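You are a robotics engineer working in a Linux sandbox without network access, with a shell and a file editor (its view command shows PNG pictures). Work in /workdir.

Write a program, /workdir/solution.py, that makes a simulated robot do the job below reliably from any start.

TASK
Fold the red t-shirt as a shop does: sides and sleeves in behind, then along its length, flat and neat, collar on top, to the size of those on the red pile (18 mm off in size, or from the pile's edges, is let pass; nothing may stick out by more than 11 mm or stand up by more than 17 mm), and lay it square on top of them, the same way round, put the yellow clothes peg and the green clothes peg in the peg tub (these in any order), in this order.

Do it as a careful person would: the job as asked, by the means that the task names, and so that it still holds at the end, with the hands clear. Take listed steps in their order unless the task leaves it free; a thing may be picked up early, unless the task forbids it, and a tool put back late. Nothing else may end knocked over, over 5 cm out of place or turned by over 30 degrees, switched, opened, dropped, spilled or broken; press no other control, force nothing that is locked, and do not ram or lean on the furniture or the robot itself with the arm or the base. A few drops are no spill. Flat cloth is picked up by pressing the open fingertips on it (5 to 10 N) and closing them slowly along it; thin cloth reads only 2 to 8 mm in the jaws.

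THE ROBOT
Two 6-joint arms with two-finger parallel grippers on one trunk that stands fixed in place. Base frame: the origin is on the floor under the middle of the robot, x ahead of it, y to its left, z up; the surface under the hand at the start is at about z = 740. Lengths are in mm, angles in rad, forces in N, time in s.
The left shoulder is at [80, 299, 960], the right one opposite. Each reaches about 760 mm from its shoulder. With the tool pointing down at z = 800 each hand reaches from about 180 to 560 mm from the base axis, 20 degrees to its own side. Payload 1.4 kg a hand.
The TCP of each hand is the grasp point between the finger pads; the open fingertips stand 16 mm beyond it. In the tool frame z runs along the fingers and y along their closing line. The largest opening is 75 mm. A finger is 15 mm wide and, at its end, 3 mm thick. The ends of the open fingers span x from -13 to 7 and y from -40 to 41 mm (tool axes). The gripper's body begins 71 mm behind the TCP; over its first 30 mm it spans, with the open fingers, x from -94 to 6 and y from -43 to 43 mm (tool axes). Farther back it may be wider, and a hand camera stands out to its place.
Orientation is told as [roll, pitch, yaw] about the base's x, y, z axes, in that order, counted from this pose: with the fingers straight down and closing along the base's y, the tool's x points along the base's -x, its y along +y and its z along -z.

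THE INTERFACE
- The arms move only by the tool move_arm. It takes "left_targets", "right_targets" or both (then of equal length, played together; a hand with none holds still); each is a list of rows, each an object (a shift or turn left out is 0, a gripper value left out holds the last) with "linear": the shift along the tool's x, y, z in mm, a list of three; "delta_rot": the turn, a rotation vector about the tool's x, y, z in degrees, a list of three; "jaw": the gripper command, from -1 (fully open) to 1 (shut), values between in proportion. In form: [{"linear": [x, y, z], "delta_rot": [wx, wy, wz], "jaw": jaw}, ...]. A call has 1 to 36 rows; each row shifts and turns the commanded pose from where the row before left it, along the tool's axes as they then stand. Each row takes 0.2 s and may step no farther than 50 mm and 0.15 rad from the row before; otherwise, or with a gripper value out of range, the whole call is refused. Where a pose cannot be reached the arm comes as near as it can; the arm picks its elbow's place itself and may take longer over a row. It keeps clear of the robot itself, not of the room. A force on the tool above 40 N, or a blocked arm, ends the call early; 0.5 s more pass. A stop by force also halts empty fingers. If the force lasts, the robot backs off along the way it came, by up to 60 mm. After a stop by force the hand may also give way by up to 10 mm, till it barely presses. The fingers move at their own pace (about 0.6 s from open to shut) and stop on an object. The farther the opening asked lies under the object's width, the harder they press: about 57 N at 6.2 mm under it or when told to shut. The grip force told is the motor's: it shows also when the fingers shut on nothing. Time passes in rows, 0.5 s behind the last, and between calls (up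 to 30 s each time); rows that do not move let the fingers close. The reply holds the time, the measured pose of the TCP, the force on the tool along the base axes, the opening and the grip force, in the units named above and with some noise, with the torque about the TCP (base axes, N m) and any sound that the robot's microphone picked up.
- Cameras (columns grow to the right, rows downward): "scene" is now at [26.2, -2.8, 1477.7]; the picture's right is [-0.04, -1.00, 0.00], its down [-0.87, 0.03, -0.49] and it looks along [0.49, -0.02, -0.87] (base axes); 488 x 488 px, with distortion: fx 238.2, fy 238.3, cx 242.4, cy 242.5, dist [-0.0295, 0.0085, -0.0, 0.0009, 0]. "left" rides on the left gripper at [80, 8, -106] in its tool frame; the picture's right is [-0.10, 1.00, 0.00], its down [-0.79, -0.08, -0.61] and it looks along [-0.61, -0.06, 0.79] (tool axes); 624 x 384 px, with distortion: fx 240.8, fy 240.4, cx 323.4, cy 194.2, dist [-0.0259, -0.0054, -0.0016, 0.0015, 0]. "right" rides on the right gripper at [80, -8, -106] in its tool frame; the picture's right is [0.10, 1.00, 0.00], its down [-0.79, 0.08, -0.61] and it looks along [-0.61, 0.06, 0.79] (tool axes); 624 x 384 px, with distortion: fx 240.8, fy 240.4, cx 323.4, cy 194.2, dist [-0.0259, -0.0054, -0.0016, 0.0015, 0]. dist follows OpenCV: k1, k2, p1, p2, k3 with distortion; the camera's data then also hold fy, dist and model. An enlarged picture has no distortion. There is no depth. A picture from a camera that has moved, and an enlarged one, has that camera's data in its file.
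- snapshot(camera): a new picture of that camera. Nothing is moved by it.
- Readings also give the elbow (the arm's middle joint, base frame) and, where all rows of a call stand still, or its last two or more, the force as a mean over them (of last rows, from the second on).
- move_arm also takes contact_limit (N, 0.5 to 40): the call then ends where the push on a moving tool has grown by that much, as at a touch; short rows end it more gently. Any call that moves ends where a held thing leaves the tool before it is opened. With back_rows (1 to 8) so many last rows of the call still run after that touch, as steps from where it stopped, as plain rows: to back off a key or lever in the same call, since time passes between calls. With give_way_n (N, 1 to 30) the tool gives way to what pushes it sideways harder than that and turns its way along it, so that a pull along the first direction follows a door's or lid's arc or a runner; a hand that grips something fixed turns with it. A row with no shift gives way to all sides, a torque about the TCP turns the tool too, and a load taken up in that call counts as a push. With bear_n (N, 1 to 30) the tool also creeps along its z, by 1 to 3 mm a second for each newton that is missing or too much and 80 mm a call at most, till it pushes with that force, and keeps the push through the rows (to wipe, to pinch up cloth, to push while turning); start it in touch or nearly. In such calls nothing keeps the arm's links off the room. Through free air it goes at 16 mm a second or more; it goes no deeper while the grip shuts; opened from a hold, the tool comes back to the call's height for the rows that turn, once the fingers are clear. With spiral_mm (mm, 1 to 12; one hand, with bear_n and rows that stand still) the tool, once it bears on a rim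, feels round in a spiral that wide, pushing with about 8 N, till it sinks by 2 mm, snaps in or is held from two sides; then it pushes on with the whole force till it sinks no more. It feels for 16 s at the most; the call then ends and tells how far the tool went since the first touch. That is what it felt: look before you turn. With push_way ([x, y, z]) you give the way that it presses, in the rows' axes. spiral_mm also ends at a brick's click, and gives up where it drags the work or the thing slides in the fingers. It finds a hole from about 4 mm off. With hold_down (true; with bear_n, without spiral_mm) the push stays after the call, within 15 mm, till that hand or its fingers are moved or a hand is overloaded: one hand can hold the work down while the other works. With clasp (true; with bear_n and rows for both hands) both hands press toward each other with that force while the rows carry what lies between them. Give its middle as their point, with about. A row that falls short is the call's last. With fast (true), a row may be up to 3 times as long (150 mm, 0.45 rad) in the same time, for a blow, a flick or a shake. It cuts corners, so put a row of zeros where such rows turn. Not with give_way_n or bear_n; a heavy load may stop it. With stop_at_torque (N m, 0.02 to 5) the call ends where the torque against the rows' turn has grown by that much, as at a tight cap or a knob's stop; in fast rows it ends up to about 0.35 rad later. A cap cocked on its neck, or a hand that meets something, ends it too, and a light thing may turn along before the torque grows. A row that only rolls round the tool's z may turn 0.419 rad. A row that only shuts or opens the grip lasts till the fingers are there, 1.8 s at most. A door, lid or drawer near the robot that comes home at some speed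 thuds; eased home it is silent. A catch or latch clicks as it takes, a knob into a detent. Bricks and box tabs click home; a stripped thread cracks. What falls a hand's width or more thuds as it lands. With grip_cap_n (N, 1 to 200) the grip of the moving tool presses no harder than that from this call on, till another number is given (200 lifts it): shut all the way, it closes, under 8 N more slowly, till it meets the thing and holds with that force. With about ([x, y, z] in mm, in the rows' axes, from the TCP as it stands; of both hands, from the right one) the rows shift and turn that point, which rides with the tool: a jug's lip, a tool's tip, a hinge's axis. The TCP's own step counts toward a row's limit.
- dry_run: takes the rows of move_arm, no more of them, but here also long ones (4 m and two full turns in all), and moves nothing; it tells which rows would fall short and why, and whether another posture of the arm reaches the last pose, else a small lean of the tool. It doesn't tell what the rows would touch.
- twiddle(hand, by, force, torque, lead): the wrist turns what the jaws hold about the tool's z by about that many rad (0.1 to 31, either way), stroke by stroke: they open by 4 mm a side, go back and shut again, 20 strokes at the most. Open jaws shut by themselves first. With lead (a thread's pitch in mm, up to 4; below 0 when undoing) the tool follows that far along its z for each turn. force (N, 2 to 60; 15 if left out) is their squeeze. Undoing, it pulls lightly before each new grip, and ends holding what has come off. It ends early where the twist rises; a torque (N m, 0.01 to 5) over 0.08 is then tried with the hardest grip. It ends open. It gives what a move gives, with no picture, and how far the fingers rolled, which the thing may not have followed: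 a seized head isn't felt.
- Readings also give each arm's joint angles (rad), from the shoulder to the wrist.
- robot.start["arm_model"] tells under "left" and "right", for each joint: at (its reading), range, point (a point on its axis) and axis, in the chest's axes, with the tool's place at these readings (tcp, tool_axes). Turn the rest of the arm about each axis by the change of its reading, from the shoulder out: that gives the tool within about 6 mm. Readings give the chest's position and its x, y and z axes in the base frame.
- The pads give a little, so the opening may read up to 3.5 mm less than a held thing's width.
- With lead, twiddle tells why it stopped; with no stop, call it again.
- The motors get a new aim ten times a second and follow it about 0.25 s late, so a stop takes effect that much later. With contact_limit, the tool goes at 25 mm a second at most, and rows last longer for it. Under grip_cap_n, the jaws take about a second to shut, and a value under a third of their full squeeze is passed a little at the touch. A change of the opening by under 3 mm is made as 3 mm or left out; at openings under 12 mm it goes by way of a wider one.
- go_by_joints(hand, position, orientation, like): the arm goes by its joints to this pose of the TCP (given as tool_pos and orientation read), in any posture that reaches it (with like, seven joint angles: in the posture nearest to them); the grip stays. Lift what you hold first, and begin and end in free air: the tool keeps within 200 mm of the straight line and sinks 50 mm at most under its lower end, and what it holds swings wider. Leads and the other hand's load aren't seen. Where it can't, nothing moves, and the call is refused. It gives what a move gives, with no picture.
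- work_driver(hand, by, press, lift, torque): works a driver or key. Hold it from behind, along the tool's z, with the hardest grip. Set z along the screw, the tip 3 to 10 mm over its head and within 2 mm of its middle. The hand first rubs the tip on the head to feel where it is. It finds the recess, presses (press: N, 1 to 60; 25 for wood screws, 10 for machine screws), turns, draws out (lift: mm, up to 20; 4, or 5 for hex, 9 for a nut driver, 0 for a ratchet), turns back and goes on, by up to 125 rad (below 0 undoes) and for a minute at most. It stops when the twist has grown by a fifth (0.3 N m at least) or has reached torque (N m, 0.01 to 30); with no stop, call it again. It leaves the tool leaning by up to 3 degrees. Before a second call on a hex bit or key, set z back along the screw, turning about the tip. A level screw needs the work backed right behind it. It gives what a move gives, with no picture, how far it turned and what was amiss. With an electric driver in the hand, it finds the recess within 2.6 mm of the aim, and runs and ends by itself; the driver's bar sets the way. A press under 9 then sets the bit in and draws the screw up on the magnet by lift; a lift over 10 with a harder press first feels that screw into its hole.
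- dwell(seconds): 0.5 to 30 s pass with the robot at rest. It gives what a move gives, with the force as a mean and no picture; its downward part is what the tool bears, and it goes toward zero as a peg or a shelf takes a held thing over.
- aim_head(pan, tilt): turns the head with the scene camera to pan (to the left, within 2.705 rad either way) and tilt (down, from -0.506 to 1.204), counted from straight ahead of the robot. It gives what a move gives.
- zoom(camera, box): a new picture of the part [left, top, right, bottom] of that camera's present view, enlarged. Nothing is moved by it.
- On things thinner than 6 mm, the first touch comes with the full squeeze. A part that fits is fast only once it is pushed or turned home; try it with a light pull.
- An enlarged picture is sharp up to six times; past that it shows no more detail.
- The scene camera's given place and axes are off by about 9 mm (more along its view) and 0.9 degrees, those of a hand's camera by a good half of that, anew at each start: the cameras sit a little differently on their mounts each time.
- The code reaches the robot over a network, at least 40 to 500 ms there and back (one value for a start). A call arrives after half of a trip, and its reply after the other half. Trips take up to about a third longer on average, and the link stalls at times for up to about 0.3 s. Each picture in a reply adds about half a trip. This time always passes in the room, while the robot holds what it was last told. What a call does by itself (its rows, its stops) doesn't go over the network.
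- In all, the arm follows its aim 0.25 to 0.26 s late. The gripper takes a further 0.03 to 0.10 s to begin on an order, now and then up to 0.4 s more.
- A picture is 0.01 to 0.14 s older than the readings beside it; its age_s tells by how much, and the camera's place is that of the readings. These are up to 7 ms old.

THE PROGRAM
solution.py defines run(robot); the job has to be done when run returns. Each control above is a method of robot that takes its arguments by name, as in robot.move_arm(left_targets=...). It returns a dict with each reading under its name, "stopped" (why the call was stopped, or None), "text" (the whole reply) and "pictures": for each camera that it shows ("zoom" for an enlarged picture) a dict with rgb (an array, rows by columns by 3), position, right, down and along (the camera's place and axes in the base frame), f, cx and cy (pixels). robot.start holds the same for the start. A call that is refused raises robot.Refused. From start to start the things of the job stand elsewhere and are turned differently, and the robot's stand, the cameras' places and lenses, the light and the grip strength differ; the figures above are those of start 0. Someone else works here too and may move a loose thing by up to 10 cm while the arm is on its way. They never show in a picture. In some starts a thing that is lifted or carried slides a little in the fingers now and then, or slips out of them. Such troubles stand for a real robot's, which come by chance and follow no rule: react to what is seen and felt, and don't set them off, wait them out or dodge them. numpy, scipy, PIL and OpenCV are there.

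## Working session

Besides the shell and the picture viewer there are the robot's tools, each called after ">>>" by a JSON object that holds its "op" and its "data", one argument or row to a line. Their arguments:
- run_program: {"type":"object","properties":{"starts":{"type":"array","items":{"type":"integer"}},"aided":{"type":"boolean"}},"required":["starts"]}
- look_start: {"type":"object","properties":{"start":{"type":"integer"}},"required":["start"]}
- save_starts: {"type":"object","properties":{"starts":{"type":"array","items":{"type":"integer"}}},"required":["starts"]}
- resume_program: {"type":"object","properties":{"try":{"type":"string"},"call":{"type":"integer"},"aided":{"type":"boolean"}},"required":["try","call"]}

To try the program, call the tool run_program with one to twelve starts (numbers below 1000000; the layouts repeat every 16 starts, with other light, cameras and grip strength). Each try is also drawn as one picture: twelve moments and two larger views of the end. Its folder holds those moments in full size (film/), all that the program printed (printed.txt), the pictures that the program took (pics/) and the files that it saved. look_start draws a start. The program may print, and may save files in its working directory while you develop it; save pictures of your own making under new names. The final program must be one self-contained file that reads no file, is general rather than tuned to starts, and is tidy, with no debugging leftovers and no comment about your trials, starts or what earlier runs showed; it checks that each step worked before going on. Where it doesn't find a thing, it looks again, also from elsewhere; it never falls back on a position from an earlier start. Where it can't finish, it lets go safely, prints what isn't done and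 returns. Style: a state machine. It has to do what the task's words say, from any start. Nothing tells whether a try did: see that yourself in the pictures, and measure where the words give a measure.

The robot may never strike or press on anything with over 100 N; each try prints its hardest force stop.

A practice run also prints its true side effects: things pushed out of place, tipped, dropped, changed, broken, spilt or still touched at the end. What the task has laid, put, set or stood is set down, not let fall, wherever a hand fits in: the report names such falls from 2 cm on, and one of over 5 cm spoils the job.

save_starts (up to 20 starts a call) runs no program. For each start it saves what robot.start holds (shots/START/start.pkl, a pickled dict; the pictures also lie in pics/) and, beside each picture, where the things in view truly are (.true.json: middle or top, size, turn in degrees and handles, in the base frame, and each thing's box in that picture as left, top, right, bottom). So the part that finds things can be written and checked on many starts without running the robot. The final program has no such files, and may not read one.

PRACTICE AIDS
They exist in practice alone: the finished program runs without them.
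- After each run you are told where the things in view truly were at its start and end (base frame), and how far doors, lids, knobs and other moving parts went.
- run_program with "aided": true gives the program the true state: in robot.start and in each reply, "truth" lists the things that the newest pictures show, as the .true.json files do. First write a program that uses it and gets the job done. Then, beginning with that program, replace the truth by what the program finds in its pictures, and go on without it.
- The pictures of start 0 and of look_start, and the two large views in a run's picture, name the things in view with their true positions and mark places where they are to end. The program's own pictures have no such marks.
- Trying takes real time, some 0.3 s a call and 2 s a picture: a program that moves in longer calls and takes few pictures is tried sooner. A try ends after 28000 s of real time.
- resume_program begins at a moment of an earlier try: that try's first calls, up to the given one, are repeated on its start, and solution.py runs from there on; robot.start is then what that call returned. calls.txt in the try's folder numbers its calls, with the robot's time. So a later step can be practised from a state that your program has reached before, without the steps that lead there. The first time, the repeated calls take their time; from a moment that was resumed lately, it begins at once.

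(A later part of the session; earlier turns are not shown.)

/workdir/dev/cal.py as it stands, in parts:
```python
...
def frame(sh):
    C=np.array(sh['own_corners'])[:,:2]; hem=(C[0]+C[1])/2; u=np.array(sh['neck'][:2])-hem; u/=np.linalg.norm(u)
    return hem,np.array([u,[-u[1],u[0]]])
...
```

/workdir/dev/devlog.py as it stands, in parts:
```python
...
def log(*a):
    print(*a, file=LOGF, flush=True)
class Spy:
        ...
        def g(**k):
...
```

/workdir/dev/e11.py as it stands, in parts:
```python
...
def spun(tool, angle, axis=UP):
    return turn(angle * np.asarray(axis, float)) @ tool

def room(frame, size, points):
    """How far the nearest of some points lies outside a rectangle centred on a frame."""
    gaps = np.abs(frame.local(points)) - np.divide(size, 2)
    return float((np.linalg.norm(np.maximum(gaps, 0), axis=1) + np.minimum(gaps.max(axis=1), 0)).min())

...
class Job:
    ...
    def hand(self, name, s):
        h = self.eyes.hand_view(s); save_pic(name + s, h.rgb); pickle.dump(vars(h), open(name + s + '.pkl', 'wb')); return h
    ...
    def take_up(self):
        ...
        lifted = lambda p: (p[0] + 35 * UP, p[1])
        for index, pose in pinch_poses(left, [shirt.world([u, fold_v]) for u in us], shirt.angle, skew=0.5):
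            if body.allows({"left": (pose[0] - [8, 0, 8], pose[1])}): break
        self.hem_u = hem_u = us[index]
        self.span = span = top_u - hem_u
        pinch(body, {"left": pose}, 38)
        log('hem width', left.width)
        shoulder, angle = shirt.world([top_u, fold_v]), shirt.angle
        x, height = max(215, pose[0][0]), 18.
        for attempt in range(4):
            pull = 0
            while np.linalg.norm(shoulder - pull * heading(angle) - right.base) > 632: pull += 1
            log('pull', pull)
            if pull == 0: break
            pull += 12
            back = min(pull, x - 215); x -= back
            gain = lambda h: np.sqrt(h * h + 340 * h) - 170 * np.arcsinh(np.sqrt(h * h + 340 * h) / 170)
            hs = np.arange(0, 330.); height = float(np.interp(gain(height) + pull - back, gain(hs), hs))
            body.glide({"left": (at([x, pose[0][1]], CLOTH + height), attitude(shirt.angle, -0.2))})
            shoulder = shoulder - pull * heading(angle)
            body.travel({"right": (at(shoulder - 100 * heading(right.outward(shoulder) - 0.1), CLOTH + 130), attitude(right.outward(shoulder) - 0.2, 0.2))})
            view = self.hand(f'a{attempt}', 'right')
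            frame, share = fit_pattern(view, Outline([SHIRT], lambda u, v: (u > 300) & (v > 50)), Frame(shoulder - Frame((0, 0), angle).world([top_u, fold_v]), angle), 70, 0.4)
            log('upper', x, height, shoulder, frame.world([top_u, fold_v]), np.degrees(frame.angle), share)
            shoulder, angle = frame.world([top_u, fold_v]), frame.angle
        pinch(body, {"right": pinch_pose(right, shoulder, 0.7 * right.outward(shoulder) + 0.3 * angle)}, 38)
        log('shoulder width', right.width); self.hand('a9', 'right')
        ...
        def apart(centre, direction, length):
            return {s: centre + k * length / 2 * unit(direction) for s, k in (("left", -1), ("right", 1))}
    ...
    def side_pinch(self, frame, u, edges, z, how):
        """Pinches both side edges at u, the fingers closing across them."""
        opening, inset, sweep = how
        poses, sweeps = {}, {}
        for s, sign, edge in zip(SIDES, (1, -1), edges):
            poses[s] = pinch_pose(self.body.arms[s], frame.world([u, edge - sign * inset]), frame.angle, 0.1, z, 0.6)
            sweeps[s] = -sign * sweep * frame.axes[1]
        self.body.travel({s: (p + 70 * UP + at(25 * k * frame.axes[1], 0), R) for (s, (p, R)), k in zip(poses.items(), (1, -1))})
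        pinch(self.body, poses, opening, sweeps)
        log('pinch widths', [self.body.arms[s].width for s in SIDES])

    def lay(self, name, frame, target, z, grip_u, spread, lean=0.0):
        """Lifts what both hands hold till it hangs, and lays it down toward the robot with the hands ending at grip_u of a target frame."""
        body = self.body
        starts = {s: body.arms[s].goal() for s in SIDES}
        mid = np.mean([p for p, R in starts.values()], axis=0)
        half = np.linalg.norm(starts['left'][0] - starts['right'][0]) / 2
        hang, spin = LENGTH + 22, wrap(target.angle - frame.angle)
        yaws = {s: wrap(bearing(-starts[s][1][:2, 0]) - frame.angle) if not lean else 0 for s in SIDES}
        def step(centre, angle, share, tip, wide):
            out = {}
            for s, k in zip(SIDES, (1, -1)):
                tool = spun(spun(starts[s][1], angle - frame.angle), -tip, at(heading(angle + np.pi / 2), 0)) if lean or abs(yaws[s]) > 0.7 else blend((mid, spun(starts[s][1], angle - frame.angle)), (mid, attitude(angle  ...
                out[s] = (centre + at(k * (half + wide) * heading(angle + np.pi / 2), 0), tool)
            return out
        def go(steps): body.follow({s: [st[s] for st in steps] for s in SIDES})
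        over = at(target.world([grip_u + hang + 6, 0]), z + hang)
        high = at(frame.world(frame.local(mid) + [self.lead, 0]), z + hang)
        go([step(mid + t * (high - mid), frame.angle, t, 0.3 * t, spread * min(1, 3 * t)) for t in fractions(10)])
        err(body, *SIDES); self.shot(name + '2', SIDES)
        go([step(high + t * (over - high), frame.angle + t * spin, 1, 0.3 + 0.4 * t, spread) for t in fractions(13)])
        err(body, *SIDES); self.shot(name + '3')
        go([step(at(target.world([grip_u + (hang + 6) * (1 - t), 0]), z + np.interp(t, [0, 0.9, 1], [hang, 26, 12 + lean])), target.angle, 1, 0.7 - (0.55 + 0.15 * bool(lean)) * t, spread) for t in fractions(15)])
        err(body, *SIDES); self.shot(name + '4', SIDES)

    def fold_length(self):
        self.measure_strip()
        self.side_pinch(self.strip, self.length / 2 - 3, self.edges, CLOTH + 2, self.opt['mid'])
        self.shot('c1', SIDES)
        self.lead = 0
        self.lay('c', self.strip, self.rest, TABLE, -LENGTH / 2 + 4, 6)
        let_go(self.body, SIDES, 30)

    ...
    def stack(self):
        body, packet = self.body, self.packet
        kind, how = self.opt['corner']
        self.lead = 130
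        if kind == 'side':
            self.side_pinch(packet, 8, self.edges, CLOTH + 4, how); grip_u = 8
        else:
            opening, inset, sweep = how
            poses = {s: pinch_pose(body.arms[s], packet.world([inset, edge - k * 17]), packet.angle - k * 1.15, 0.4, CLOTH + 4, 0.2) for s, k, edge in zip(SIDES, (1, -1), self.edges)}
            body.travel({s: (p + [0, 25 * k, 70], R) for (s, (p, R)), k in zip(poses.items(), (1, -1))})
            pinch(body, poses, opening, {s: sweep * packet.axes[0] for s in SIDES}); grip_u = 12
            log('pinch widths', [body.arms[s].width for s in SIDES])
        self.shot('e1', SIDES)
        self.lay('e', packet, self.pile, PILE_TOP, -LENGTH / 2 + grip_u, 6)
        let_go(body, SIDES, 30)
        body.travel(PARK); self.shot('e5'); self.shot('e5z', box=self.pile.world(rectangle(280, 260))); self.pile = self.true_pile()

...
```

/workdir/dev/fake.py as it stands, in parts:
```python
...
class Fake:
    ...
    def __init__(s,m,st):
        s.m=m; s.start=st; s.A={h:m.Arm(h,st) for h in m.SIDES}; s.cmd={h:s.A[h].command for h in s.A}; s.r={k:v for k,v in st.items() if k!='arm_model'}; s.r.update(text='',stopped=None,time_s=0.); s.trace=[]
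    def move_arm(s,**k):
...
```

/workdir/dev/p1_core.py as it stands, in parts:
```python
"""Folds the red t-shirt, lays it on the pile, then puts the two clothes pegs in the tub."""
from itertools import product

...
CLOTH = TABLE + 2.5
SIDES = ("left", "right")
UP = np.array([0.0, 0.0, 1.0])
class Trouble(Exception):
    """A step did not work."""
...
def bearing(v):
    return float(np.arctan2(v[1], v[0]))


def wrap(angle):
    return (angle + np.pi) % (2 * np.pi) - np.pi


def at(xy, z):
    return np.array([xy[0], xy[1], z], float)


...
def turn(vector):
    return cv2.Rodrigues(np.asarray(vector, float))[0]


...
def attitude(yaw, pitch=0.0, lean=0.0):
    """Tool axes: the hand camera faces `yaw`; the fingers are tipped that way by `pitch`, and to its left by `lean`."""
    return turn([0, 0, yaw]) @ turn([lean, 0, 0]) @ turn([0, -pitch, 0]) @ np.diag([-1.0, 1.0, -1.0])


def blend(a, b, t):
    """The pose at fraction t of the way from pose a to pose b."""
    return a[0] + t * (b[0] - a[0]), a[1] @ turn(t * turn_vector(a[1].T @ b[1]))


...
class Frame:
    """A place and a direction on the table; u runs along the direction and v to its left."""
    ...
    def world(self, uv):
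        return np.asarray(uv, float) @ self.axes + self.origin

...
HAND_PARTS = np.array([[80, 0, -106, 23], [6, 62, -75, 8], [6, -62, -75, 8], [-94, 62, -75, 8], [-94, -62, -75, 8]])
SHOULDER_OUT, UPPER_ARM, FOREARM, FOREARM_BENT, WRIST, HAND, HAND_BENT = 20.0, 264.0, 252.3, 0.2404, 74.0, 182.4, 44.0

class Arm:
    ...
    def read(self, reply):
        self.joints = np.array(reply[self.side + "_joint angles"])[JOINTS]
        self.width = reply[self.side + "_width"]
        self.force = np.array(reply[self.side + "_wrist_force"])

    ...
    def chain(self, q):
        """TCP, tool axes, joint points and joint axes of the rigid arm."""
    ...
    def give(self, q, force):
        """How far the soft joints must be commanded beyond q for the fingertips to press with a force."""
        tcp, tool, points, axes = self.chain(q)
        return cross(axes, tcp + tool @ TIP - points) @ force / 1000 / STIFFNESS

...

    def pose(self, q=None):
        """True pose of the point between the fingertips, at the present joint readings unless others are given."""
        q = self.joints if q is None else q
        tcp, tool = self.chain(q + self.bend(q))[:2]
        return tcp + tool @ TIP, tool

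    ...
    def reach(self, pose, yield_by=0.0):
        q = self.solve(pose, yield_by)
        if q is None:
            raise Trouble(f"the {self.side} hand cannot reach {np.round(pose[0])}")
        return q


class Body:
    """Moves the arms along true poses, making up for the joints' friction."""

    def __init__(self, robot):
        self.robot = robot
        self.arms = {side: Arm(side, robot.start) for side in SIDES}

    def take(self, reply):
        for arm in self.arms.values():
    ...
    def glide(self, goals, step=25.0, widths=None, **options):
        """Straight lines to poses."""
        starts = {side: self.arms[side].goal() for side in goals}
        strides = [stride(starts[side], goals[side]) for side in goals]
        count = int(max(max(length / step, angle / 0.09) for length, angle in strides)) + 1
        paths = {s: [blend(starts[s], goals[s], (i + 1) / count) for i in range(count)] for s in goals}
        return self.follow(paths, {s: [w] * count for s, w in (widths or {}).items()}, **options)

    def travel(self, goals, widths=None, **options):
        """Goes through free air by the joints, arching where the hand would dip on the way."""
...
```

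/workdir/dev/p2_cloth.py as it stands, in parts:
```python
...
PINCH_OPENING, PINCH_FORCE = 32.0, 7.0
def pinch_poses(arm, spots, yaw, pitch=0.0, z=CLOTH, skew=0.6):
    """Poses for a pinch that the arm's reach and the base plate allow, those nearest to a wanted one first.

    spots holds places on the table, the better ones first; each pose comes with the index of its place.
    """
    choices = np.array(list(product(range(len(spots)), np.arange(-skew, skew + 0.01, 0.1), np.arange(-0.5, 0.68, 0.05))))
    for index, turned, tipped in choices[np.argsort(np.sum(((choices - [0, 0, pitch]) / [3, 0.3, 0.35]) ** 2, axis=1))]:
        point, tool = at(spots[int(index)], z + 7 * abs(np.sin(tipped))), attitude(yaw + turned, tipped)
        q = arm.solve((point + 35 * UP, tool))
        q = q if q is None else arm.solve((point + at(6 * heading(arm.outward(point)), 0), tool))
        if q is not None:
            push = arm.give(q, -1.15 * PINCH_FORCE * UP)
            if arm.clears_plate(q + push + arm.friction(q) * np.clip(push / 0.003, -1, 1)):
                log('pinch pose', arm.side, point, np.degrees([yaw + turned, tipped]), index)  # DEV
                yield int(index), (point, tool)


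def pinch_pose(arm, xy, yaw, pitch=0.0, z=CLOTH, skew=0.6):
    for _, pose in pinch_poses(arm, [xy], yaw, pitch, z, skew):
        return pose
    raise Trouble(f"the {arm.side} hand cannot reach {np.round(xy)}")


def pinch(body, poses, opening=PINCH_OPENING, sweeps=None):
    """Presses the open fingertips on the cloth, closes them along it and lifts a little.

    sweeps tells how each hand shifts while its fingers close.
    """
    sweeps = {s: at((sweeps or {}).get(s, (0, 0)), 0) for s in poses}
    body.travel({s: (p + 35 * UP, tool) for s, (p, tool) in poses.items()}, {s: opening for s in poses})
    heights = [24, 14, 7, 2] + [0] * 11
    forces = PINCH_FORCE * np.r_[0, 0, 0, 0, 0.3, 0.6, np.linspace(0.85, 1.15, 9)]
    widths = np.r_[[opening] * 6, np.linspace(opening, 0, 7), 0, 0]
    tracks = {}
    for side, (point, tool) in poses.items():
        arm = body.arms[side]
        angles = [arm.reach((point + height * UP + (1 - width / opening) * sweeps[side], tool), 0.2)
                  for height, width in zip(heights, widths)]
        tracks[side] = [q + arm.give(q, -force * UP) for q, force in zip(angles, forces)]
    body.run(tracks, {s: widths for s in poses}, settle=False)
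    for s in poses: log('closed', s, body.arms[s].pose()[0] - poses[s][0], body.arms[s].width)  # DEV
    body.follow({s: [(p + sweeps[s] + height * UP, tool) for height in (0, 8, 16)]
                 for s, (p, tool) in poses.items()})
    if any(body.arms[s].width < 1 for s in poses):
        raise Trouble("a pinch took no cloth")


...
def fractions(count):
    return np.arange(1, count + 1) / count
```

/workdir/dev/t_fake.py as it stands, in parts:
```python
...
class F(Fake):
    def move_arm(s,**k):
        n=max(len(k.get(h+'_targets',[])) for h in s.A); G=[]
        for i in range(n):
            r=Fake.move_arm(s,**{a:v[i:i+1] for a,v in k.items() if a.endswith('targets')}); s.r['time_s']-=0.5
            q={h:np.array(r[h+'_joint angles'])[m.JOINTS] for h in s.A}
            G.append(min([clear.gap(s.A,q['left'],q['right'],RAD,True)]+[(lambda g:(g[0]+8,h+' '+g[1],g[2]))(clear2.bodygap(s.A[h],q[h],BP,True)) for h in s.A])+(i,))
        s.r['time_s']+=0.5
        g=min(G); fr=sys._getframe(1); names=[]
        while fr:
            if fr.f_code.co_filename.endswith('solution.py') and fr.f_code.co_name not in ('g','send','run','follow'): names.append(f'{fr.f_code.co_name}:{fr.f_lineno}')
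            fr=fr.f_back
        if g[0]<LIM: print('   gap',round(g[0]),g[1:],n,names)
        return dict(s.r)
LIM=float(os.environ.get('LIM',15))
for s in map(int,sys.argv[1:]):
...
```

```bash
cd /workdir && python3 - <<'E'
s=open('/workdir/dev/p1_core.py').read()
s=s.replace('''SHOULDER_OUT, UPPER''','''HAND_BULK = np.array([[-44, 0, -150, 43], [-44, 0, -120, 24], [0, 0, -110, 14], [40, 0, -108, 14], [80, 0, -106, 16],
                      [-16, 0, -45, 15], [-5, 0, 0, 15]] + [[x, y, -85, 15] for x in (-75, -44, -13) for y in (-42, 0, 42)])
SHOULDER_OUT, UPPER''')
s=s.replace('''    def pose(self, q=None):''','''    def bulk(self, q):
        """Balls (centre and radius) that fill the arm and its hand."""
        tcp, tool, points, _ = self.chain(q)
        links = np.vstack([np.linspace(points[j], points[j + 1], count) for j, count in ((1, 9), (2, 9), (3, 3))])
        return np.vstack([np.c_[links, np.full(len(links), 46)], np.c_[tcp + HAND_BULK[:, :3] @ tool.T, HAND_BULK[:, 3]]])

    def pose(self, q=None):''')
s=s.replace('''class Body:''','''def clearance(balls, others):
    return float((np.linalg.norm(balls[:, None, :3] - others[:, :3], axis=2) - balls[:, 3:] - others[:, 3]).min())


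class Body:''')
open('/workdir/dev/p1_core.py','w').write(s)
s=open('/workdir/dev/p2_cloth.py').read()
s=s.replace("                log('pinch pose', arm.side, point, np.degrees([yaw + turned, tipped]), index)  # DEV\n","")
s=s.replace('''def pinch(body''','''def pinch_pair(body, spots, yaws, z, sweeps, pitch=0.1, skew=0.6):
    """Poses for a pinch with both hands that keep the arms apart."""
    options = {}
    for side, arm in body.arms.items():
        options[side] = []
        for _, (point, tool) in islice(pinch_poses(arm, [spots[side]], yaws[side], pitch, z, skew), 90):
            q = arm.reach((point + at(sweeps[side], 0), tool), 0.2)
            cost = (wrap(bearing(-tool[:, 0]) - yaws[side]) / 0.3) ** 2 + ((np.arcsin(-tool[2, 0]) - pitch) / 0.45) ** 2
            options[side].append((cost, arm.bulk(q + arm.give(q, -PINCH_FORCE * UP)), (point, tool)))
    pairs = [(a[0] + b[0] + max(0, 32 - clearance(a[1], b[1])), a[2], b[2], clearance(a[1], b[1]))
             for a, b in product(options["left"], options["right"])]
    if not pairs:
        raise Trouble("the hands cannot both reach the shirt")
    best = min(pairs, key=lambda pair: pair[0])
    log('pair', best[3], [np.degrees([wrap(bearing(-t[:, 0]) - yaws[s]), np.arcsin(-t[2, 0])]) for s, (p, t) in zip(SIDES, best[1:3])])  # DEV
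    return dict(zip(SIDES, best[1:3]))


def pinch(body''')
s=s.replace('''    body.travel({s: (p + 35 * UP, tool) for s, (p, tool) in poses.items()}, {s: opening for s in poses})
''','''    body.travel({s: (p + 35 * UP, tool) for s, (p, tool) in poses.items()}, {s: opening for s in poses})
    for s, (p, t) in poses.items(): log('pinch', s, p, np.degrees([bearing(-t[:, 0]), np.arcsin(-t[2, 0])]))  # DEV
''')
open('/workdir/dev/p2_cloth.py','w').write(s)
s=open('/workdir/dev/p1_core.py').read()
s=s.replace("from itertools import product","from itertools import islice, product")
open('/workdir/dev/p1_core.py','w').write(s)

s=open('/workdir/dev/e11.py').read()
s=s.replace("def lay(self","def carry(self").replace("self.lay('","self.carry('")
s=s.replace('''        poses, sweeps = {}, {}
        for s, sign, edge in zip(SIDES, (1, -1), edges):
            poses[s] = pinch_pose(self.body.arms[s], frame.world([u, edge - sign * inset]), frame.angle, 0.1, z, 0.6)
            sweeps[s] = -sign * sweep * frame.axes[1]
''','''        spots = {s: frame.world([u, edge - k * inset]) for s, k, edge in zip(SIDES, (1, -1), edges)}
        sweeps = {s: -k * sweep * frame.axes[1] for s, k in zip(SIDES, (1, -1))}
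        poses = pinch_pair(self.body, spots, dict.fromkeys(SIDES, frame.angle), z, sweeps)
''')
s=s.replace('''            poses = {s: pinch_pose(body.arms[s], packet.world([inset, edge - k * 17]), packet.angle - k * 1.15, 0.4, CLOTH + 4, 0.2) for s, k, edge in zip(SIDES, (1, -1), self.edges)}
''','''            poses = pinch_pair(body, {s: packet.world([inset, edge - k * 17]) for s, k, edge in zip(SIDES, (1, -1), self.edges)}, {"left": packet.angle - 1.5, "right": packet.angle + 1.5}, CLOTH + 4, dict.fromkeys(SIDES, (0, 0)), 0.3, 0.6)
''')
s=s.replace('''        x, height = max(215, pose[0][0]), 18.
''','''        x, height = max(215, pose[0][0]), 30.
        aside = attitude(shirt.angle, -0.3, -0.6)
        body.glide({"left": (at([pose[0][0] + 3, pose[0][1]], CLOTH + height), aside)})
''')
s=s.replace("CLOTH + height), attitude(shirt.angle, -0.2))})","CLOTH + height), aside)})")
s=s.replace('''blend((mid, spun(starts[s][1], angle - frame.angle)), (mid, attitude(angle + 0.5 * yaws[s] - 0.3 * (k > 0), tip)), share)[1]''','''blend((mid, spun(starts[s][1], angle - frame.angle)), (mid, attitude(angle + 0.5 * yaws[s], tip, -0.3 * k)), share)[1]''')
s=s.replace("spread * min(1, 3 * t)) for t in fractions(10)])","spread * min(1, 3 * t)) for t in fractions(10)])").replace("frame.angle, t, 0.3 * t,","frame.angle, min(1, 2 * t), 0.3 * t,")
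s=s.replace("0.7 - (0.55 + 0.15 * bool(lean)) * t","0.7 - 0.65 * t")
open('/workdir/dev/e11.py','w').write(s)
s=open('/workdir/dev/t_fake.py').read()
s=s.replace("print('   gap',round(g[0]),g[1:],n,names)","print('   gap',round(g[0]),*g[1:],n,*names)").replace("[-900:]","[-300:]").replace("get('LIM',15)","get('LIM',9)")
open('/workdir/dev/t_fake.py','w').write(s)
E
cat dev/p1_core.py dev/p2_cloth.py dev/devlog.py dev/e11.py > solution.py; python3 dev/t_fake.py 0 1 2 3 4 5 6 8 12 15; grep "^pair" /tmp/f/log.txt
```

```text
0
trouble in stack the left hand cannot reach [ 509. -362. 1047.]
t 100.60000000000073
1
trouble in stack the left hand cannot reach [ 497. -346. 1047.]
t 118.20000000000095
2
trouble in stack the left hand cannot reach [ 546. -371. 1047.]
t 114.6000000000009
3
trouble in stack the left hand cannot reach [ 520. -322. 1047.]
t 131.2000000000009
4
trouble in stack the left hand cannot reach [ 495. -403. 1047.]
t 113.60000000000089
5
trouble in stack the left hand cannot reach [ 556. -352. 1047.]
t 116.40000000000092
6
trouble in stack the left hand cannot reach [ 533. -343. 1047.]
t 109.40000000000083
8
   gap 9 left cam plate 4 7 glide:326 carry_peg:933 clear_pegs:955
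   gap 8 left cam plate 6 16 pinch:780 take_up:967
trouble in stack the left hand cannot reach [ 516. -346. 1047.]
t 113.20000000000088
12
trouble in stack the left hand cannot reach [ 612. -282. 1047.]
t 116.60000000000092
15
trouble in stack the left hand cannot reach [ 525. -311. 1047.]
t 102.20000000000076
pair 53.797515547559655 [array([ 0. , 25.8]), array([0. , 5.7])]
pair 32.42168251679941 [array([ 0. , 14.3]), array([ 0., -0.])]
pair 32.30204882807065 [array([-5.7, 31.5]), array([-5.7, -8.6])]
pair 68.20099622015752 [array([ 0. , 17.2]), array([ 0. , 17.2])]
pair 32.22208888632045 [array([ 5.7, 28.6]), array([0. , 5.7])]
pair 33.45348749863843 [array([ 11.5, -11.5]), array([-5.7, 14.3])]
pair 53.86032750143586 [array([ 0. , 28.6]), array([0. , 5.7])]
pair 69.31073977182251 [array([ 0. , 17.2]), array([ 0. , 17.2])]
pair 35.546973258017545 [array([ 0. , 34.4]), array([-5.7, -8.6])]
pair 35.62209946645392 [array([ 0. , 11.5]), array([ 0., -0.])]
pair 32.55293407108843 [array([ 5.7, 31.5]), array([-5.7, -0. ])]
pair 69.3639207377511 [array([ 0. , 17.2]), array([ 0. , 17.2])]
pair 32.75938666335119 [array([ 0. , 34.4]), array([0. , 5.7])]
pair 35.532396882048374 [array([ 0. , 14.3]), array([ 0., -0.])]
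pair 32.851646150742226 [array([11.5, 14.3]), array([-11.5, -11.5])]
pair 32.329011180936604 [array([ 11.5, -11.5]), array([-5.7, 14.3])]
pair 52.61846727125085 [array([ 0. , 31.5]), array([0. , 5.7])]
pair 32.3246334996374 [array([ 11.5, -11.5]), array([-5.7, 14.3])]
pair 33.34461371968375 [array([ 0. , 28.6]), array([ -5.7, -14.3])]
pair 67.71019671269846 [array([ 0. , 17.2]), array([ 0. , 17.2])]
```

```bash
cd /workdir && sed -i "s/if k!='arm_model'}/if k not in('arm_model','truth')}/" dev/fake.py; python3 dev/t_fake.py 0 1 2 3 4 5 6 8 12 15; grep -A3 "^pair" /tmp/f/log.txt | head -0; grep " at \[" /tmp/f/log.txt | sed -n '73,90p'
```

```text
0
t 129.30000000000098
1
t 150.49999999999997
2
t 147.30000000000013
3
trouble in stack the right hand cannot reach [ 363. -403.  816.]
t 134.70000000000073
4
t 146.1000000000002
5
trouble in stack the right hand cannot reach [ 453. -444.  905.]
t 120.30000000000096
6
t 141.30000000000038
8
   gap 9 left cam plate 4 7 glide:326 carry_peg:933 clear_pegs:955
   gap 8 left cam plate 6 16 pinch:780 take_up:967
t 140.90000000000046
12
t 149.3
15
t 132.90000000000083
left at [ 204.7 -110.4  955.1] err [-0.   0.1  0.1] w 3 tool z [ 20.8  -6.2 -97.6]
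right at [ 539.3 -417.3  955. ] err [-0.1  0.   0. ] w 3 tool z [ 30.3  10.5 -94.7]
left at [350.5  43.6 753.2] err [-0.   0.1  0.1] w 3 tool z [-13.4 -14.6 -98. ]
right at [ 679.8 -258.5  753. ] err [-0.1  0.1 -0. ] w 3 tool z [ 47.7 -31.4 -82.1]
left at [ 511.2 -130.  1005.9] err [-0.   0.1 -0.1] w 3 tool z [ 33.6 -70.2 -62.8]
right at [ 417.6 -232.  1006. ] err [-0.1  0.   0. ] w 3 tool z [ 40.8  -1.2 -91.3]
left at [ 575.8  -36.3 1006. ] err [-0.1  0.1 -0. ] w 3 tool z [ 67.1 -24.3 -70. ]
right at [ 575.7 -174.6 1006. ] err [-0.1 -0.   0. ] w 3 tool z [ 65.5  19.4 -73.1]
left at [303.8 -36.2 752.2] err [-0.1  0.1  0.1] w 3 tool z [  5.  -29.5 -95.4]
right at [ 303.8 -174.7  752.2] err [-0.1 -0.1  0.1] w 3 tool z [  6.4  29.2 -95.4]
left at [ 437.8  -19.2 1047. ] err [-0.1  0.1  0. ] w 3 tool z [ 33.7 -31.7 -88.7]
right at [ 437.7 -191.6 1047. ] err [-0.1 -0.1  0. ] w 3 tool z [ 29.5  28.2 -91.3]
left at [ 575.4 -248.9 1046.8] err [-0.1  0.1 -0.1] w 3 tool z [ 90.1 -41.3 -13.1]
right at [ 592.6 -420.5 1047. ] err [-0.1 -0.1 -0. ] w 3 tool z [ 68.   27.5 -67.9]
left at [ 304.9 -276.1  793.1] err [-0.   0.1  0. ] w 3 tool z [ 13.9 -42.9 -89.2]
right at [ 322.  -447.6  793.2] err [-0.1 -0.   0.1] w 3 tool z [  2.   29.9 -95.4]
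left at [ 462.1  105.5 1111.3] err [0.  0.1 0. ] w 3 tool z [ 67.1  -1.9 -74.1]
right at [ 613.1 -310.1 1168.8] err [-0.1  0.1  0. ] w 3 tool z [ 90.1   1.4 -43.3]
```

```bash
cd /workdir && python3 - <<'E'
s=open('/workdir/dev/e11.py').read()
a=s.index("                tool = spun(spun(starts[s][1], angle - frame.angle), -tip"); b=s.index("\n",a)
s=s[:a]+'''                tool = tipped(attitude(angle + 0.75 * yaws[s]), Frame((0, 0), angle).world([tip, -0.3 * k]))
                tool = blend((mid, spun(starts[s][1], angle - frame.angle)), (mid, tool), share)[1]'''+s[b:]
s=s.replace("def room(","""def tipped(tool, way):
    \"\"\"The tool with its fingers tipped toward a level direction, by that vector's length in rad.\"\"\"
    return turn([way[1], -way[0], 0]) @ tool

def room(""")
s=s.replace(" if not lean else 0 for s"," for s").replace(", lean=0.0):","):").replace("12 + lean]","12]")
open('/workdir/dev/e11.py','w').write(s)
E
cat dev/p1_core.py dev/p2_cloth.py dev/devlog.py dev/e11.py > solution.py; python3 dev/t_fake.py 0 1 3 4 5 7 9 12 15
```

```text
0
t 129.50000000000097
1
t 149.9
3
t 163.69999999999936
4
t 146.1000000000002
5
t 148.90000000000003
7
t 145.10000000000025
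9
t 132.30000000000086
12
t 149.10000000000002
15
t 132.30000000000084
```

>>> {"op": "run_program", "data": {
  "starts": [0,1,2,3,4,5,6,7,8,9,12,15],
  "aided": true
}}

```text
start 0: the program ran to its end; ended at 235 s after 216 calls; force stops 0; side effects: none; picture: runs/023_start0/film.png
truly, at the start (base frame, mm): red t-shirt middle [457.0, -104.0, 742.0], its own corners (two of the hem, then the upper outer ends) [[197.0, 78.0, 742.0], [197.0, -286.0, 743.0], [584.0, -378.0, 742.0], [584.0, 170.0, 742.0]], the middle of its top edge [681.0, -104.0, 742.0], 100% lying open; yellow clothes peg middle [304.0, 363.0, 748.0], turned 162.0 degrees; tub top [435.0, 290.0, 744.0], turned -90.0 degrees; green clothes peg middle [339.0, 225.0, 748.0], turned -67.0 degrees; peg tub middle [435.0, 290.0, 760.0], turned -90.0 degrees
truly, at the end (base frame, mm): red t-shirt middle [378.0, -499.0, 792.0], its own corners (two of the hem, then the upper outer ends) [[456.0, -413.0, 775.0], [450.0, -628.0, 776.0], [449.0, -612.0, 795.0], [439.0, -413.0, 800.0]], the middle of its top edge [502.0, -462.0, 787.0], 35% lying open; yellow clothes peg middle [304.0, 363.0, 748.0], turned 162.0 degrees; tub top [435.0, 290.0, 744.0], turned -90.0 degrees; green clothes peg middle [339.0, 225.0, 748.0], turned -67.0 degrees; peg tub middle [435.0, 290.0, 760.0], turned -90.0 degrees
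t 235.3

start 1: the program ran to its end; ended at 102 s after 90 calls; force stops 1, the hardest at 40 N; side effects: none; picture: runs/023_start1/film.png
truly, at the start (base frame, mm): red t-shirt middle [448.0, -185.0, 742.0], its own corners (two of the hem, then the upper outer ends) [[186.0, -6.0, 742.0], [191.0, -371.0, 743.0], [578.0, -458.0, 742.0], [571.0, 91.0, 742.0]], the middle of its top edge [672.0, -182.0, 742.0], 100% lying open; yellow clothes peg middle [345.0, 145.0, 748.0], turned -109.0 degrees; tub top [435.0, 190.0, 744.0], turned -90.0 degrees; green clothes peg middle [238.0, 128.0, 748.0], turned 124.0 degrees; peg tub middle [435.0, 190.0, 760.0], turned -90.0 degrees
truly, at the end (base frame, mm): red t-shirt middle [448.0, -185.0, 742.0], its own corners (two of the hem, then the upper outer ends) [[186.0, -6.0, 742.0], [191.0, -371.0, 743.0], [578.0, -458.0, 742.0], [571.0, 91.0, 742.0]], the middle of its top edge [672.0, -182.0, 742.0], 100% lying open; yellow clothes peg middle [345.0, 145.0, 748.0], turned -109.0 degrees; tub top [435.0, 190.0, 744.0], turned -90.0 degrees; green clothes peg middle [238.0, 128.0, 748.0], turned 124.0 degrees; peg tub middle [435.0, 190.0, 760.0], turned -90.0 degrees; folded red t-shirt middle [358.0, -585.0, 771.0], turned -85.0 degrees; folded red t-shirt middle [360.0, -590.0, 750.0], turned -88.0 degrees
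trouble in clear_pegs stopped in row 7 (left hand): the force on the tool passed its limit at 40 N (the readings are from after the stop); the commanded pose is now the measured one
t 101.7

start 2: the program ran to its end; ended at 280 s after 198 calls; force stops 0; side effects: ts pile was pushed out of place; ts tee is still touched; picture: runs/023_start2/film.png
truly, at the start (base frame, mm): red t-shirt middle [507.0, -250.0, 742.0], its own corners (two of the hem, then the upper outer ends) [[242.0, -75.0, 742.0], [253.0, -439.0, 743.0], [641.0, -521.0, 742.0], [626.0, 28.0, 742.0]], the middle of its top edge [731.0, -244.0, 742.0], 100% lying open; yellow clothes peg middle [382.0, 193.0, 748.0], turned 110.0 degrees; tub top [485.0, 140.0, 744.0], turned -90.0 degrees; green clothes peg middle [364.0, -13.0, 748.0], turned -179.0 degrees; peg tub middle [485.0, 140.0, 760.0], turned -90.0 degrees
truly, at the end (base frame, mm): red t-shirt middle [440.0, -41.0, 980.0], its own corners (two of the hem, then the upper outer ends) [[449.0, 8.0, 877.0], [446.0, -150.0, 848.0], [457.0, -101.0, 874.0], [444.0, 0.0, 932.0]], the middle of its top edge [465.0, 11.0, 885.0], 14% lying open; yellow clothes peg middle [382.0, 193.0, 748.0], turned 110.0 degrees; tub top [485.0, 140.0, 744.0], turned -90.0 degrees; green clothes peg middle [275.0, 147.0, 748.0], turned -179.0 degrees; peg tub middle [485.0, 140.0, 760.0], turned -90.0 degrees; folded red t-shirt middle [431.0, -343.0, 771.0], turned -92.0 degrees; folded red t-shirt middle [430.0, -365.0, 750.0], turned -93.0 degrees
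trouble in stack the left hand cannot reach [ 588. -306. 1047.]
t 277.6

start 3: the program ran to its end; ended at 272 s after 243 calls; force stops 0; side effects: none; picture: runs/023_start3/film.png
truly, at the start (base frame, mm): red t-shirt middle [494.0, -245.0, 742.0], its own corners (two of the hem, then the upper outer ends) [[234.0, -63.0, 742.0], [234.0, -427.0, 743.0], [621.0, -520.0, 743.0], [621.0, 29.0, 743.0]], the middle of its top edge [718.0, -245.0, 742.0], 100% lying open; yellow clothes peg middle [335.0, 137.0, 748.0], turned -81.0 degrees; tub top [485.0, 140.0, 744.0], turned -90.0 degrees; green clothes peg middle [342.0, 43.0, 748.0], turned -178.0 degrees; peg tub middle [485.0, 140.0, 760.0], turned -90.0 degrees
truly, at the end (base frame, mm): red t-shirt middle [433.0, -652.0, 788.0], its own corners (two of the hem, then the upper outer ends) [[503.0, -633.0, 787.0], [513.0, -745.0, 777.0], [507.0, -722.0, 798.0], [491.0, -485.0, 741.0]], the middle of its top edge [570.0, -632.0, 779.0], 36% lying open; yellow clothes peg middle [297.0, 160.0, 748.0], turned 1.0 degrees; tub top [485.0, 140.0, 744.0], turned -90.0 degrees; green clothes peg middle [338.0, 228.0, 748.0], turned 179.0 degrees; peg tub middle [485.0, 140.0, 760.0], turned -90.0 degrees
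t 271.8

start 4: the program ran to its end; ended at 104 s after 105 calls; force stops 0; side effects: none; picture: runs/023_start4/film.png
truly, at the start (base frame, mm): red t-shirt middle [494.0, -295.0, 742.0], its own corners (two of the hem, then the upper outer ends) [[234.0, -113.0, 742.0], [234.0, -477.0, 743.0], [621.0, -569.0, 743.0], [621.0, -21.0, 743.0]], the middle of its top edge [718.0, -295.0, 742.0], 100% lying open; yellow clothes peg middle [322.0, 144.0, 748.0], turned -77.0 degrees; tub top [485.0, 90.0, 744.0], turned -90.0 degrees; green clothes peg middle [310.0, 54.0, 748.0], turned -146.0 degrees; peg tub middle [485.0, 90.0, 760.0], turned -90.0 degrees
truly, at the end (base frame, mm): red t-shirt middle [494.0, -295.0, 742.0], its own corners (two of the hem, then the upper outer ends) [[234.0, -113.0, 742.0], [234.0, -477.0, 743.0], [621.0, -569.0, 743.0], [621.0, -21.0, 743.0]], the middle of its top edge [718.0, -295.0, 742.0], 100% lying open; yellow clothes peg middle [322.0, 144.0, 748.0], turned -77.0 degrees; tub top [485.0, 90.0, 744.0], turned -90.0 degrees; green clothes peg middle [393.0, 212.0, 748.0], turned -178.0 degrees; folded red t-shirt middle [370.0, -723.0, 771.0], turned -92.0 degrees; folded red t-shirt middle [367.0, -733.0, 750.0], turned -95.0 degrees; peg tub middle [485.0, 90.0, 760.0], turned -90.0 degrees
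trouble in take_up left hand would fall short: row 6, 7 (row 6: the arm would meet the robot's body; short by 7.0 mm and 0.017 rad; no clear posture reaches the last pose from here; it does with the tool turned by [-0.2
t 103.7

start 5: the program ran to its end; ended at 235 s after 198 calls; force stops 0; side effects: ts pile was pushed out of place; ts pile was pushed out of place; ts tee is still touched; picture: runs/023_start5/film.png
truly, at the start (base frame, mm): red t-shirt middle [524.0, -289.0, 742.0], its own corners (two of the hem, then the upper outer ends) [[270.0, -99.0, 742.0], [259.0, -464.0, 743.0], [642.0, -567.0, 743.0], [659.0, -19.0, 742.0]], the middle of its top edge [748.0, -296.0, 742.0], 100% lying open; yellow clothes peg middle [337.0, 168.0, 748.0], turned -113.0 degrees; tub top [535.0, 90.0, 744.0], turned -90.0 degrees; green clothes peg middle [391.0, 12.0, 748.0], turned 108.0 degrees; peg tub middle [535.0, 90.0, 760.0], turned -90.0 degrees
truly, at the end (base frame, mm): red t-shirt middle [417.0, -112.0, 919.0], its own corners (two of the hem, then the upper outer ends) [[403.0, 28.0, 832.0], [389.0, -165.0, 832.0], [416.0, -193.0, 850.0], [416.0, -69.0, 880.0]], the middle of its top edge [457.0, -87.0, 781.0], 14% lying open; yellow clothes peg middle [337.0, 168.0, 748.0], turned -113.0 degrees; tub top [535.0, 90.0, 744.0], turned -90.0 degrees; green clothes peg middle [437.0, 208.0, 748.0], turned 179.0 degrees; folded red t-shirt middle [416.0, -402.0, 771.0], turned -106.0 degrees; peg tub middle [535.0, 90.0, 760.0], turned -90.0 degrees; folded red t-shirt middle [426.0, -461.0, 750.0], turned -110.0 degrees
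trouble in stack the left hand cannot reach [ 586. -306. 1047.]
t 234.3

start 6: the program ran to its end; ended at 295 s after 222 calls; force stops 0; side effects: ts pile was pushed out of place; picture: runs/023_start6/film.png
truly, at the start (base frame, mm): red t-shirt middle [444.0, -245.0, 742.0], its own corners (two of the hem, then the upper outer ends) [[184.0, -63.0, 742.0], [184.0, -427.0, 743.0], [571.0, -520.0, 743.0], [571.0, 29.0, 743.0]], the middle of its top edge [668.0, -245.0, 742.0], 100% lying open; yellow clothes peg middle [217.0, 217.0, 748.0], turned -1.0 degrees; tub top [435.0, 140.0, 744.0], turned -90.0 degrees; green clothes peg middle [281.0, 74.0, 748.0], turned 4.0 degrees; peg tub middle [435.0, 140.0, 760.0], turned -90.0 degrees
truly, at the end (base frame, mm): red t-shirt middle [449.0, -692.0, 791.0], its own corners (two of the hem, then the upper outer ends) [[523.0, -555.0, 782.0], [572.0, -761.0, 780.0], [513.0, -756.0, 794.0], [522.0, -627.0, 785.0]], the middle of its top edge [565.0, -714.0, 783.0], 33% lying open; yellow clothes peg middle [217.0, 217.0, 748.0], turned -1.0 degrees; tub top [435.0, 140.0, 744.0], turned -90.0 degrees; green clothes peg middle [286.0, 112.0, 748.0], turned 1.0 degrees; peg tub middle [435.0, 140.0, 760.0], turned -90.0 degrees
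t 294.1

start 7: the program ran to its end; ended at 278 s after 227 calls; force stops 0; side effects: none; picture: runs/023_start7/film.png
truly, at the start (base frame, mm): red t-shirt middle [459.0, -194.0, 742.0], its own corners (two of the hem, then the upper outer ends) [[196.0, -17.0, 742.0], [203.0, -382.0, 743.0], [591.0, -466.0, 743.0], [580.0, 83.0, 742.0]], the middle of its top edge [683.0, -189.0, 742.0], 100% lying open; yellow clothes peg middle [282.0, 242.0, 748.0], turned 173.0 degrees; tub top [435.0, 190.0, 744.0], turned -90.0 degrees; green clothes peg middle [350.0, 44.0, 748.0], turned -141.0 degrees; peg tub middle [435.0, 190.0, 760.0], turned -90.0 degrees
truly, at the end (base frame, mm): red t-shirt middle [389.0, -596.0, 786.0], its own corners (two of the hem, then the upper outer ends) [[473.0, -522.0, 785.0], [429.0, -726.0, 762.0], [445.0, -723.0, 771.0], [495.0, -538.0, 777.0]], the middle of its top edge [522.0, -609.0, 752.0], 37% lying open; yellow clothes peg middle [282.0, 242.0, 748.0], turned 173.0 degrees; tub top [435.0, 190.0, 744.0], turned -90.0 degrees; green clothes peg middle [301.0, 157.0, 748.0], turned 180.0 degrees; peg tub middle [435.0, 190.0, 760.0], turned -90.0 degrees
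t 278.0

start 8: the program ran to its end; ended at 96 s after 96 calls; force stops 0; side effects: green clothes peg was let fall 5 cm into its place; picture: runs/023_start8/film.png
truly, at the start (base frame, mm): red t-shirt middle [494.0, -95.0, 742.0], its own corners (two of the hem, then the upper outer ends) [[234.0, 87.0, 742.0], [234.0, -277.0, 743.0], [621.0, -370.0, 743.0], [621.0, 179.0, 743.0]], the middle of its top edge [718.0, -95.0, 742.0], 100% lying open; yellow clothes peg middle [362.0, 314.0, 748.0], turned 3.0 degrees; tub top [485.0, 290.0, 744.0], turned -90.0 degrees; green clothes peg middle [265.0, 125.0, 748.0], turned 168.0 degrees; peg tub middle [485.0, 290.0, 760.0], turned -90.0 degrees; folded red t-shirt middle [361.0, -420.0, 771.0], turned -88.0 degrees
truly, at the end (base frame, mm): red t-shirt middle [494.0, -95.0, 742.0], its own corners (two of the hem, then the upper outer ends) [[234.0, 87.0, 742.0], [234.0, -277.0, 743.0], [621.0, -370.0, 743.0], [621.0, 179.0, 743.0]], the middle of its top edge [718.0, -95.0, 742.0], 100% lying open; yellow clothes peg middle [362.0, 314.0, 748.0], turned 3.0 degrees; tub top [485.0, 290.0, 744.0], turned -90.0 degrees; green clothes peg middle [295.0, 235.0, 749.0], turned 135.0 degrees; peg tub middle [485.0, 290.0, 760.0], turned -90.0 degrees; folded red t-shirt middle [361.0, -420.0, 771.0], turned -88.0 degrees; folded red t-shirt middle [359.0, -427.0, 750.0], turned -91.0 degrees
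trouble in clear_pegs stopped in row 6 (left hand): the held thing left the tool; the commanded pose is now the measured one
t 96.3

start 9: the program ran to its end; ended at 262 s after 216 calls; force stops 0; side effects: none; picture: runs/023_start9/film.png
truly, at the start (base frame, mm): red t-shirt middle [454.0, -89.0, 742.0], its own corners (two of the hem, then the upper outer ends) [[186.0, 82.0, 742.0], [203.0, -283.0, 743.0], [593.0, -357.0, 742.0], [568.0, 191.0, 742.0]], the middle of its top edge [678.0, -79.0, 742.0], 100% lying open; yellow clothes peg middle [219.0, 344.0, 748.0], turned -113.0 degrees; tub top [435.0, 290.0, 744.0], turned -90.0 degrees; green clothes peg middle [264.0, 244.0, 748.0], turned 26.0 degrees; peg tub middle [435.0, 290.0, 760.0], turned -90.0 degrees
truly, at the end (base frame, mm): red t-shirt middle [380.0, -465.0, 793.0], its own corners (two of the hem, then the upper outer ends) [[435.0, -405.0, 783.0], [472.0, -508.0, 787.0], [460.0, -469.0, 782.0], [442.0, -400.0, 790.0]], the middle of its top edge [503.0, -445.0, 766.0], 32% lying open; yellow clothes peg middle [219.0, 344.0, 748.0], turned -113.0 degrees; green clothes peg middle [264.0, 244.0, 748.0], turned 26.0 degrees; peg tub middle [435.0, 290.0, 760.0], turned -90.0 degrees; folded red t-shirt middle [374.0, -469.0, 771.0], turned -79.0 degrees
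t 262.1

start 12: the program ran to its end; ended at 133 s after 123 calls; force stops 0; side effects: ts tee is still touched; picture: runs/023_start12/film.png
truly, at the start (base frame, mm): red t-shirt middle [544.0, -195.0, 742.0], its own corners (two of the hem, then the upper outer ends) [[284.0, -13.0, 742.0], [284.0, -377.0, 743.0], [671.0, -470.0, 743.0], [671.0, 79.0, 743.0]], the middle of its top edge [768.0, -195.0, 742.0], 100% lying open; yellow clothes peg middle [299.0, 234.0, 748.0], turned 112.0 degrees; tub top [486.0, 226.0, 744.0], turned 57.0 degrees; green clothes peg middle [440.0, 34.0, 748.0], turned 178.0 degrees; peg tub middle [486.0, 226.0, 760.0], turned 57.0 degrees
truly, at the end (base frame, mm): red t-shirt middle [442.0, -160.0, 756.0], its own corners (two of the hem, then the upper outer ends) [[179.0, -65.0, 826.0], [224.0, -288.0, 696.0], [579.0, -426.0, 742.0], [529.0, 110.0, 742.0]], the middle of its top edge [662.0, -147.0, 742.0], 89% lying open; yellow clothes peg middle [299.0, 234.0, 748.0], turned 112.0 degrees; tub top [486.0, 226.0, 744.0], turned 57.0 degrees; green clothes peg middle [373.0, 295.0, 748.0], turned 179.0 degrees; peg tub middle [486.0, 226.0, 760.0], turned 57.0 degrees
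trouble in take_up right hand would fall short: row 4, 5, 6, 7 (row 4: the arm would meet the other arm; short by 4.0 mm and 0.0 rad; no clear posture reaches the last pose from here; it does with the tool turned by [0.
t 132.8

start 15: the program ran to its end; ended at 205 s after 179 calls; force stops 0; side effects: ts pile was pushed out of place; picture: runs/023_start15/film.png
truly, at the start (base frame, mm): red t-shirt middle [515.0, -94.0, 742.0], its own corners (two of the hem, then the upper outer ends) [[259.0, 93.0, 742.0], [252.0, -272.0, 743.0], [637.0, -371.0, 742.0], [647.0, 178.0, 742.0]], the middle of its top edge [739.0, -98.0, 742.0], 100% lying open; yellow clothes peg middle [366.0, 388.0, 748.0], turned -112.0 degrees; tub top [485.0, 290.0, 744.0], turned -90.0 degrees; green clothes peg middle [297.0, 273.0, 748.0], turned 60.0 degrees; peg tub middle [485.0, 290.0, 760.0], turned -90.0 degrees
truly, at the end (base frame, mm): red t-shirt middle [411.0, -12.0, 754.0], its own corners (two of the hem, then the upper outer ends) [[490.0, 82.0, 744.0], [502.0, -72.0, 748.0], [475.0, -81.0, 750.0], [490.0, 24.0, 741.0]], the middle of its top edge [544.0, -23.0, 742.0], 34% lying open; yellow clothes peg middle [366.0, 388.0, 748.0], turned -112.0 degrees; tub top [485.0, 290.0, 744.0], turned -90.0 degrees; green clothes peg middle [297.0, 273.0, 748.0], turned 60.0 degrees; folded red t-shirt middle [438.0, -304.0, 771.0], turned -83.0 degrees; folded red t-shirt middle [440.0, -309.0, 750.0], turned -86.0 degrees; peg tub middle [485.0, 290.0, 760.0], turned -90.0 degrees
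trouble in stack right hand would fall short: row 2 (row 2: the arm would meet the other arm; short by 8.0 mm and 0.0 rad; another posture of the arm reaches the last pose)
t 204.4
```

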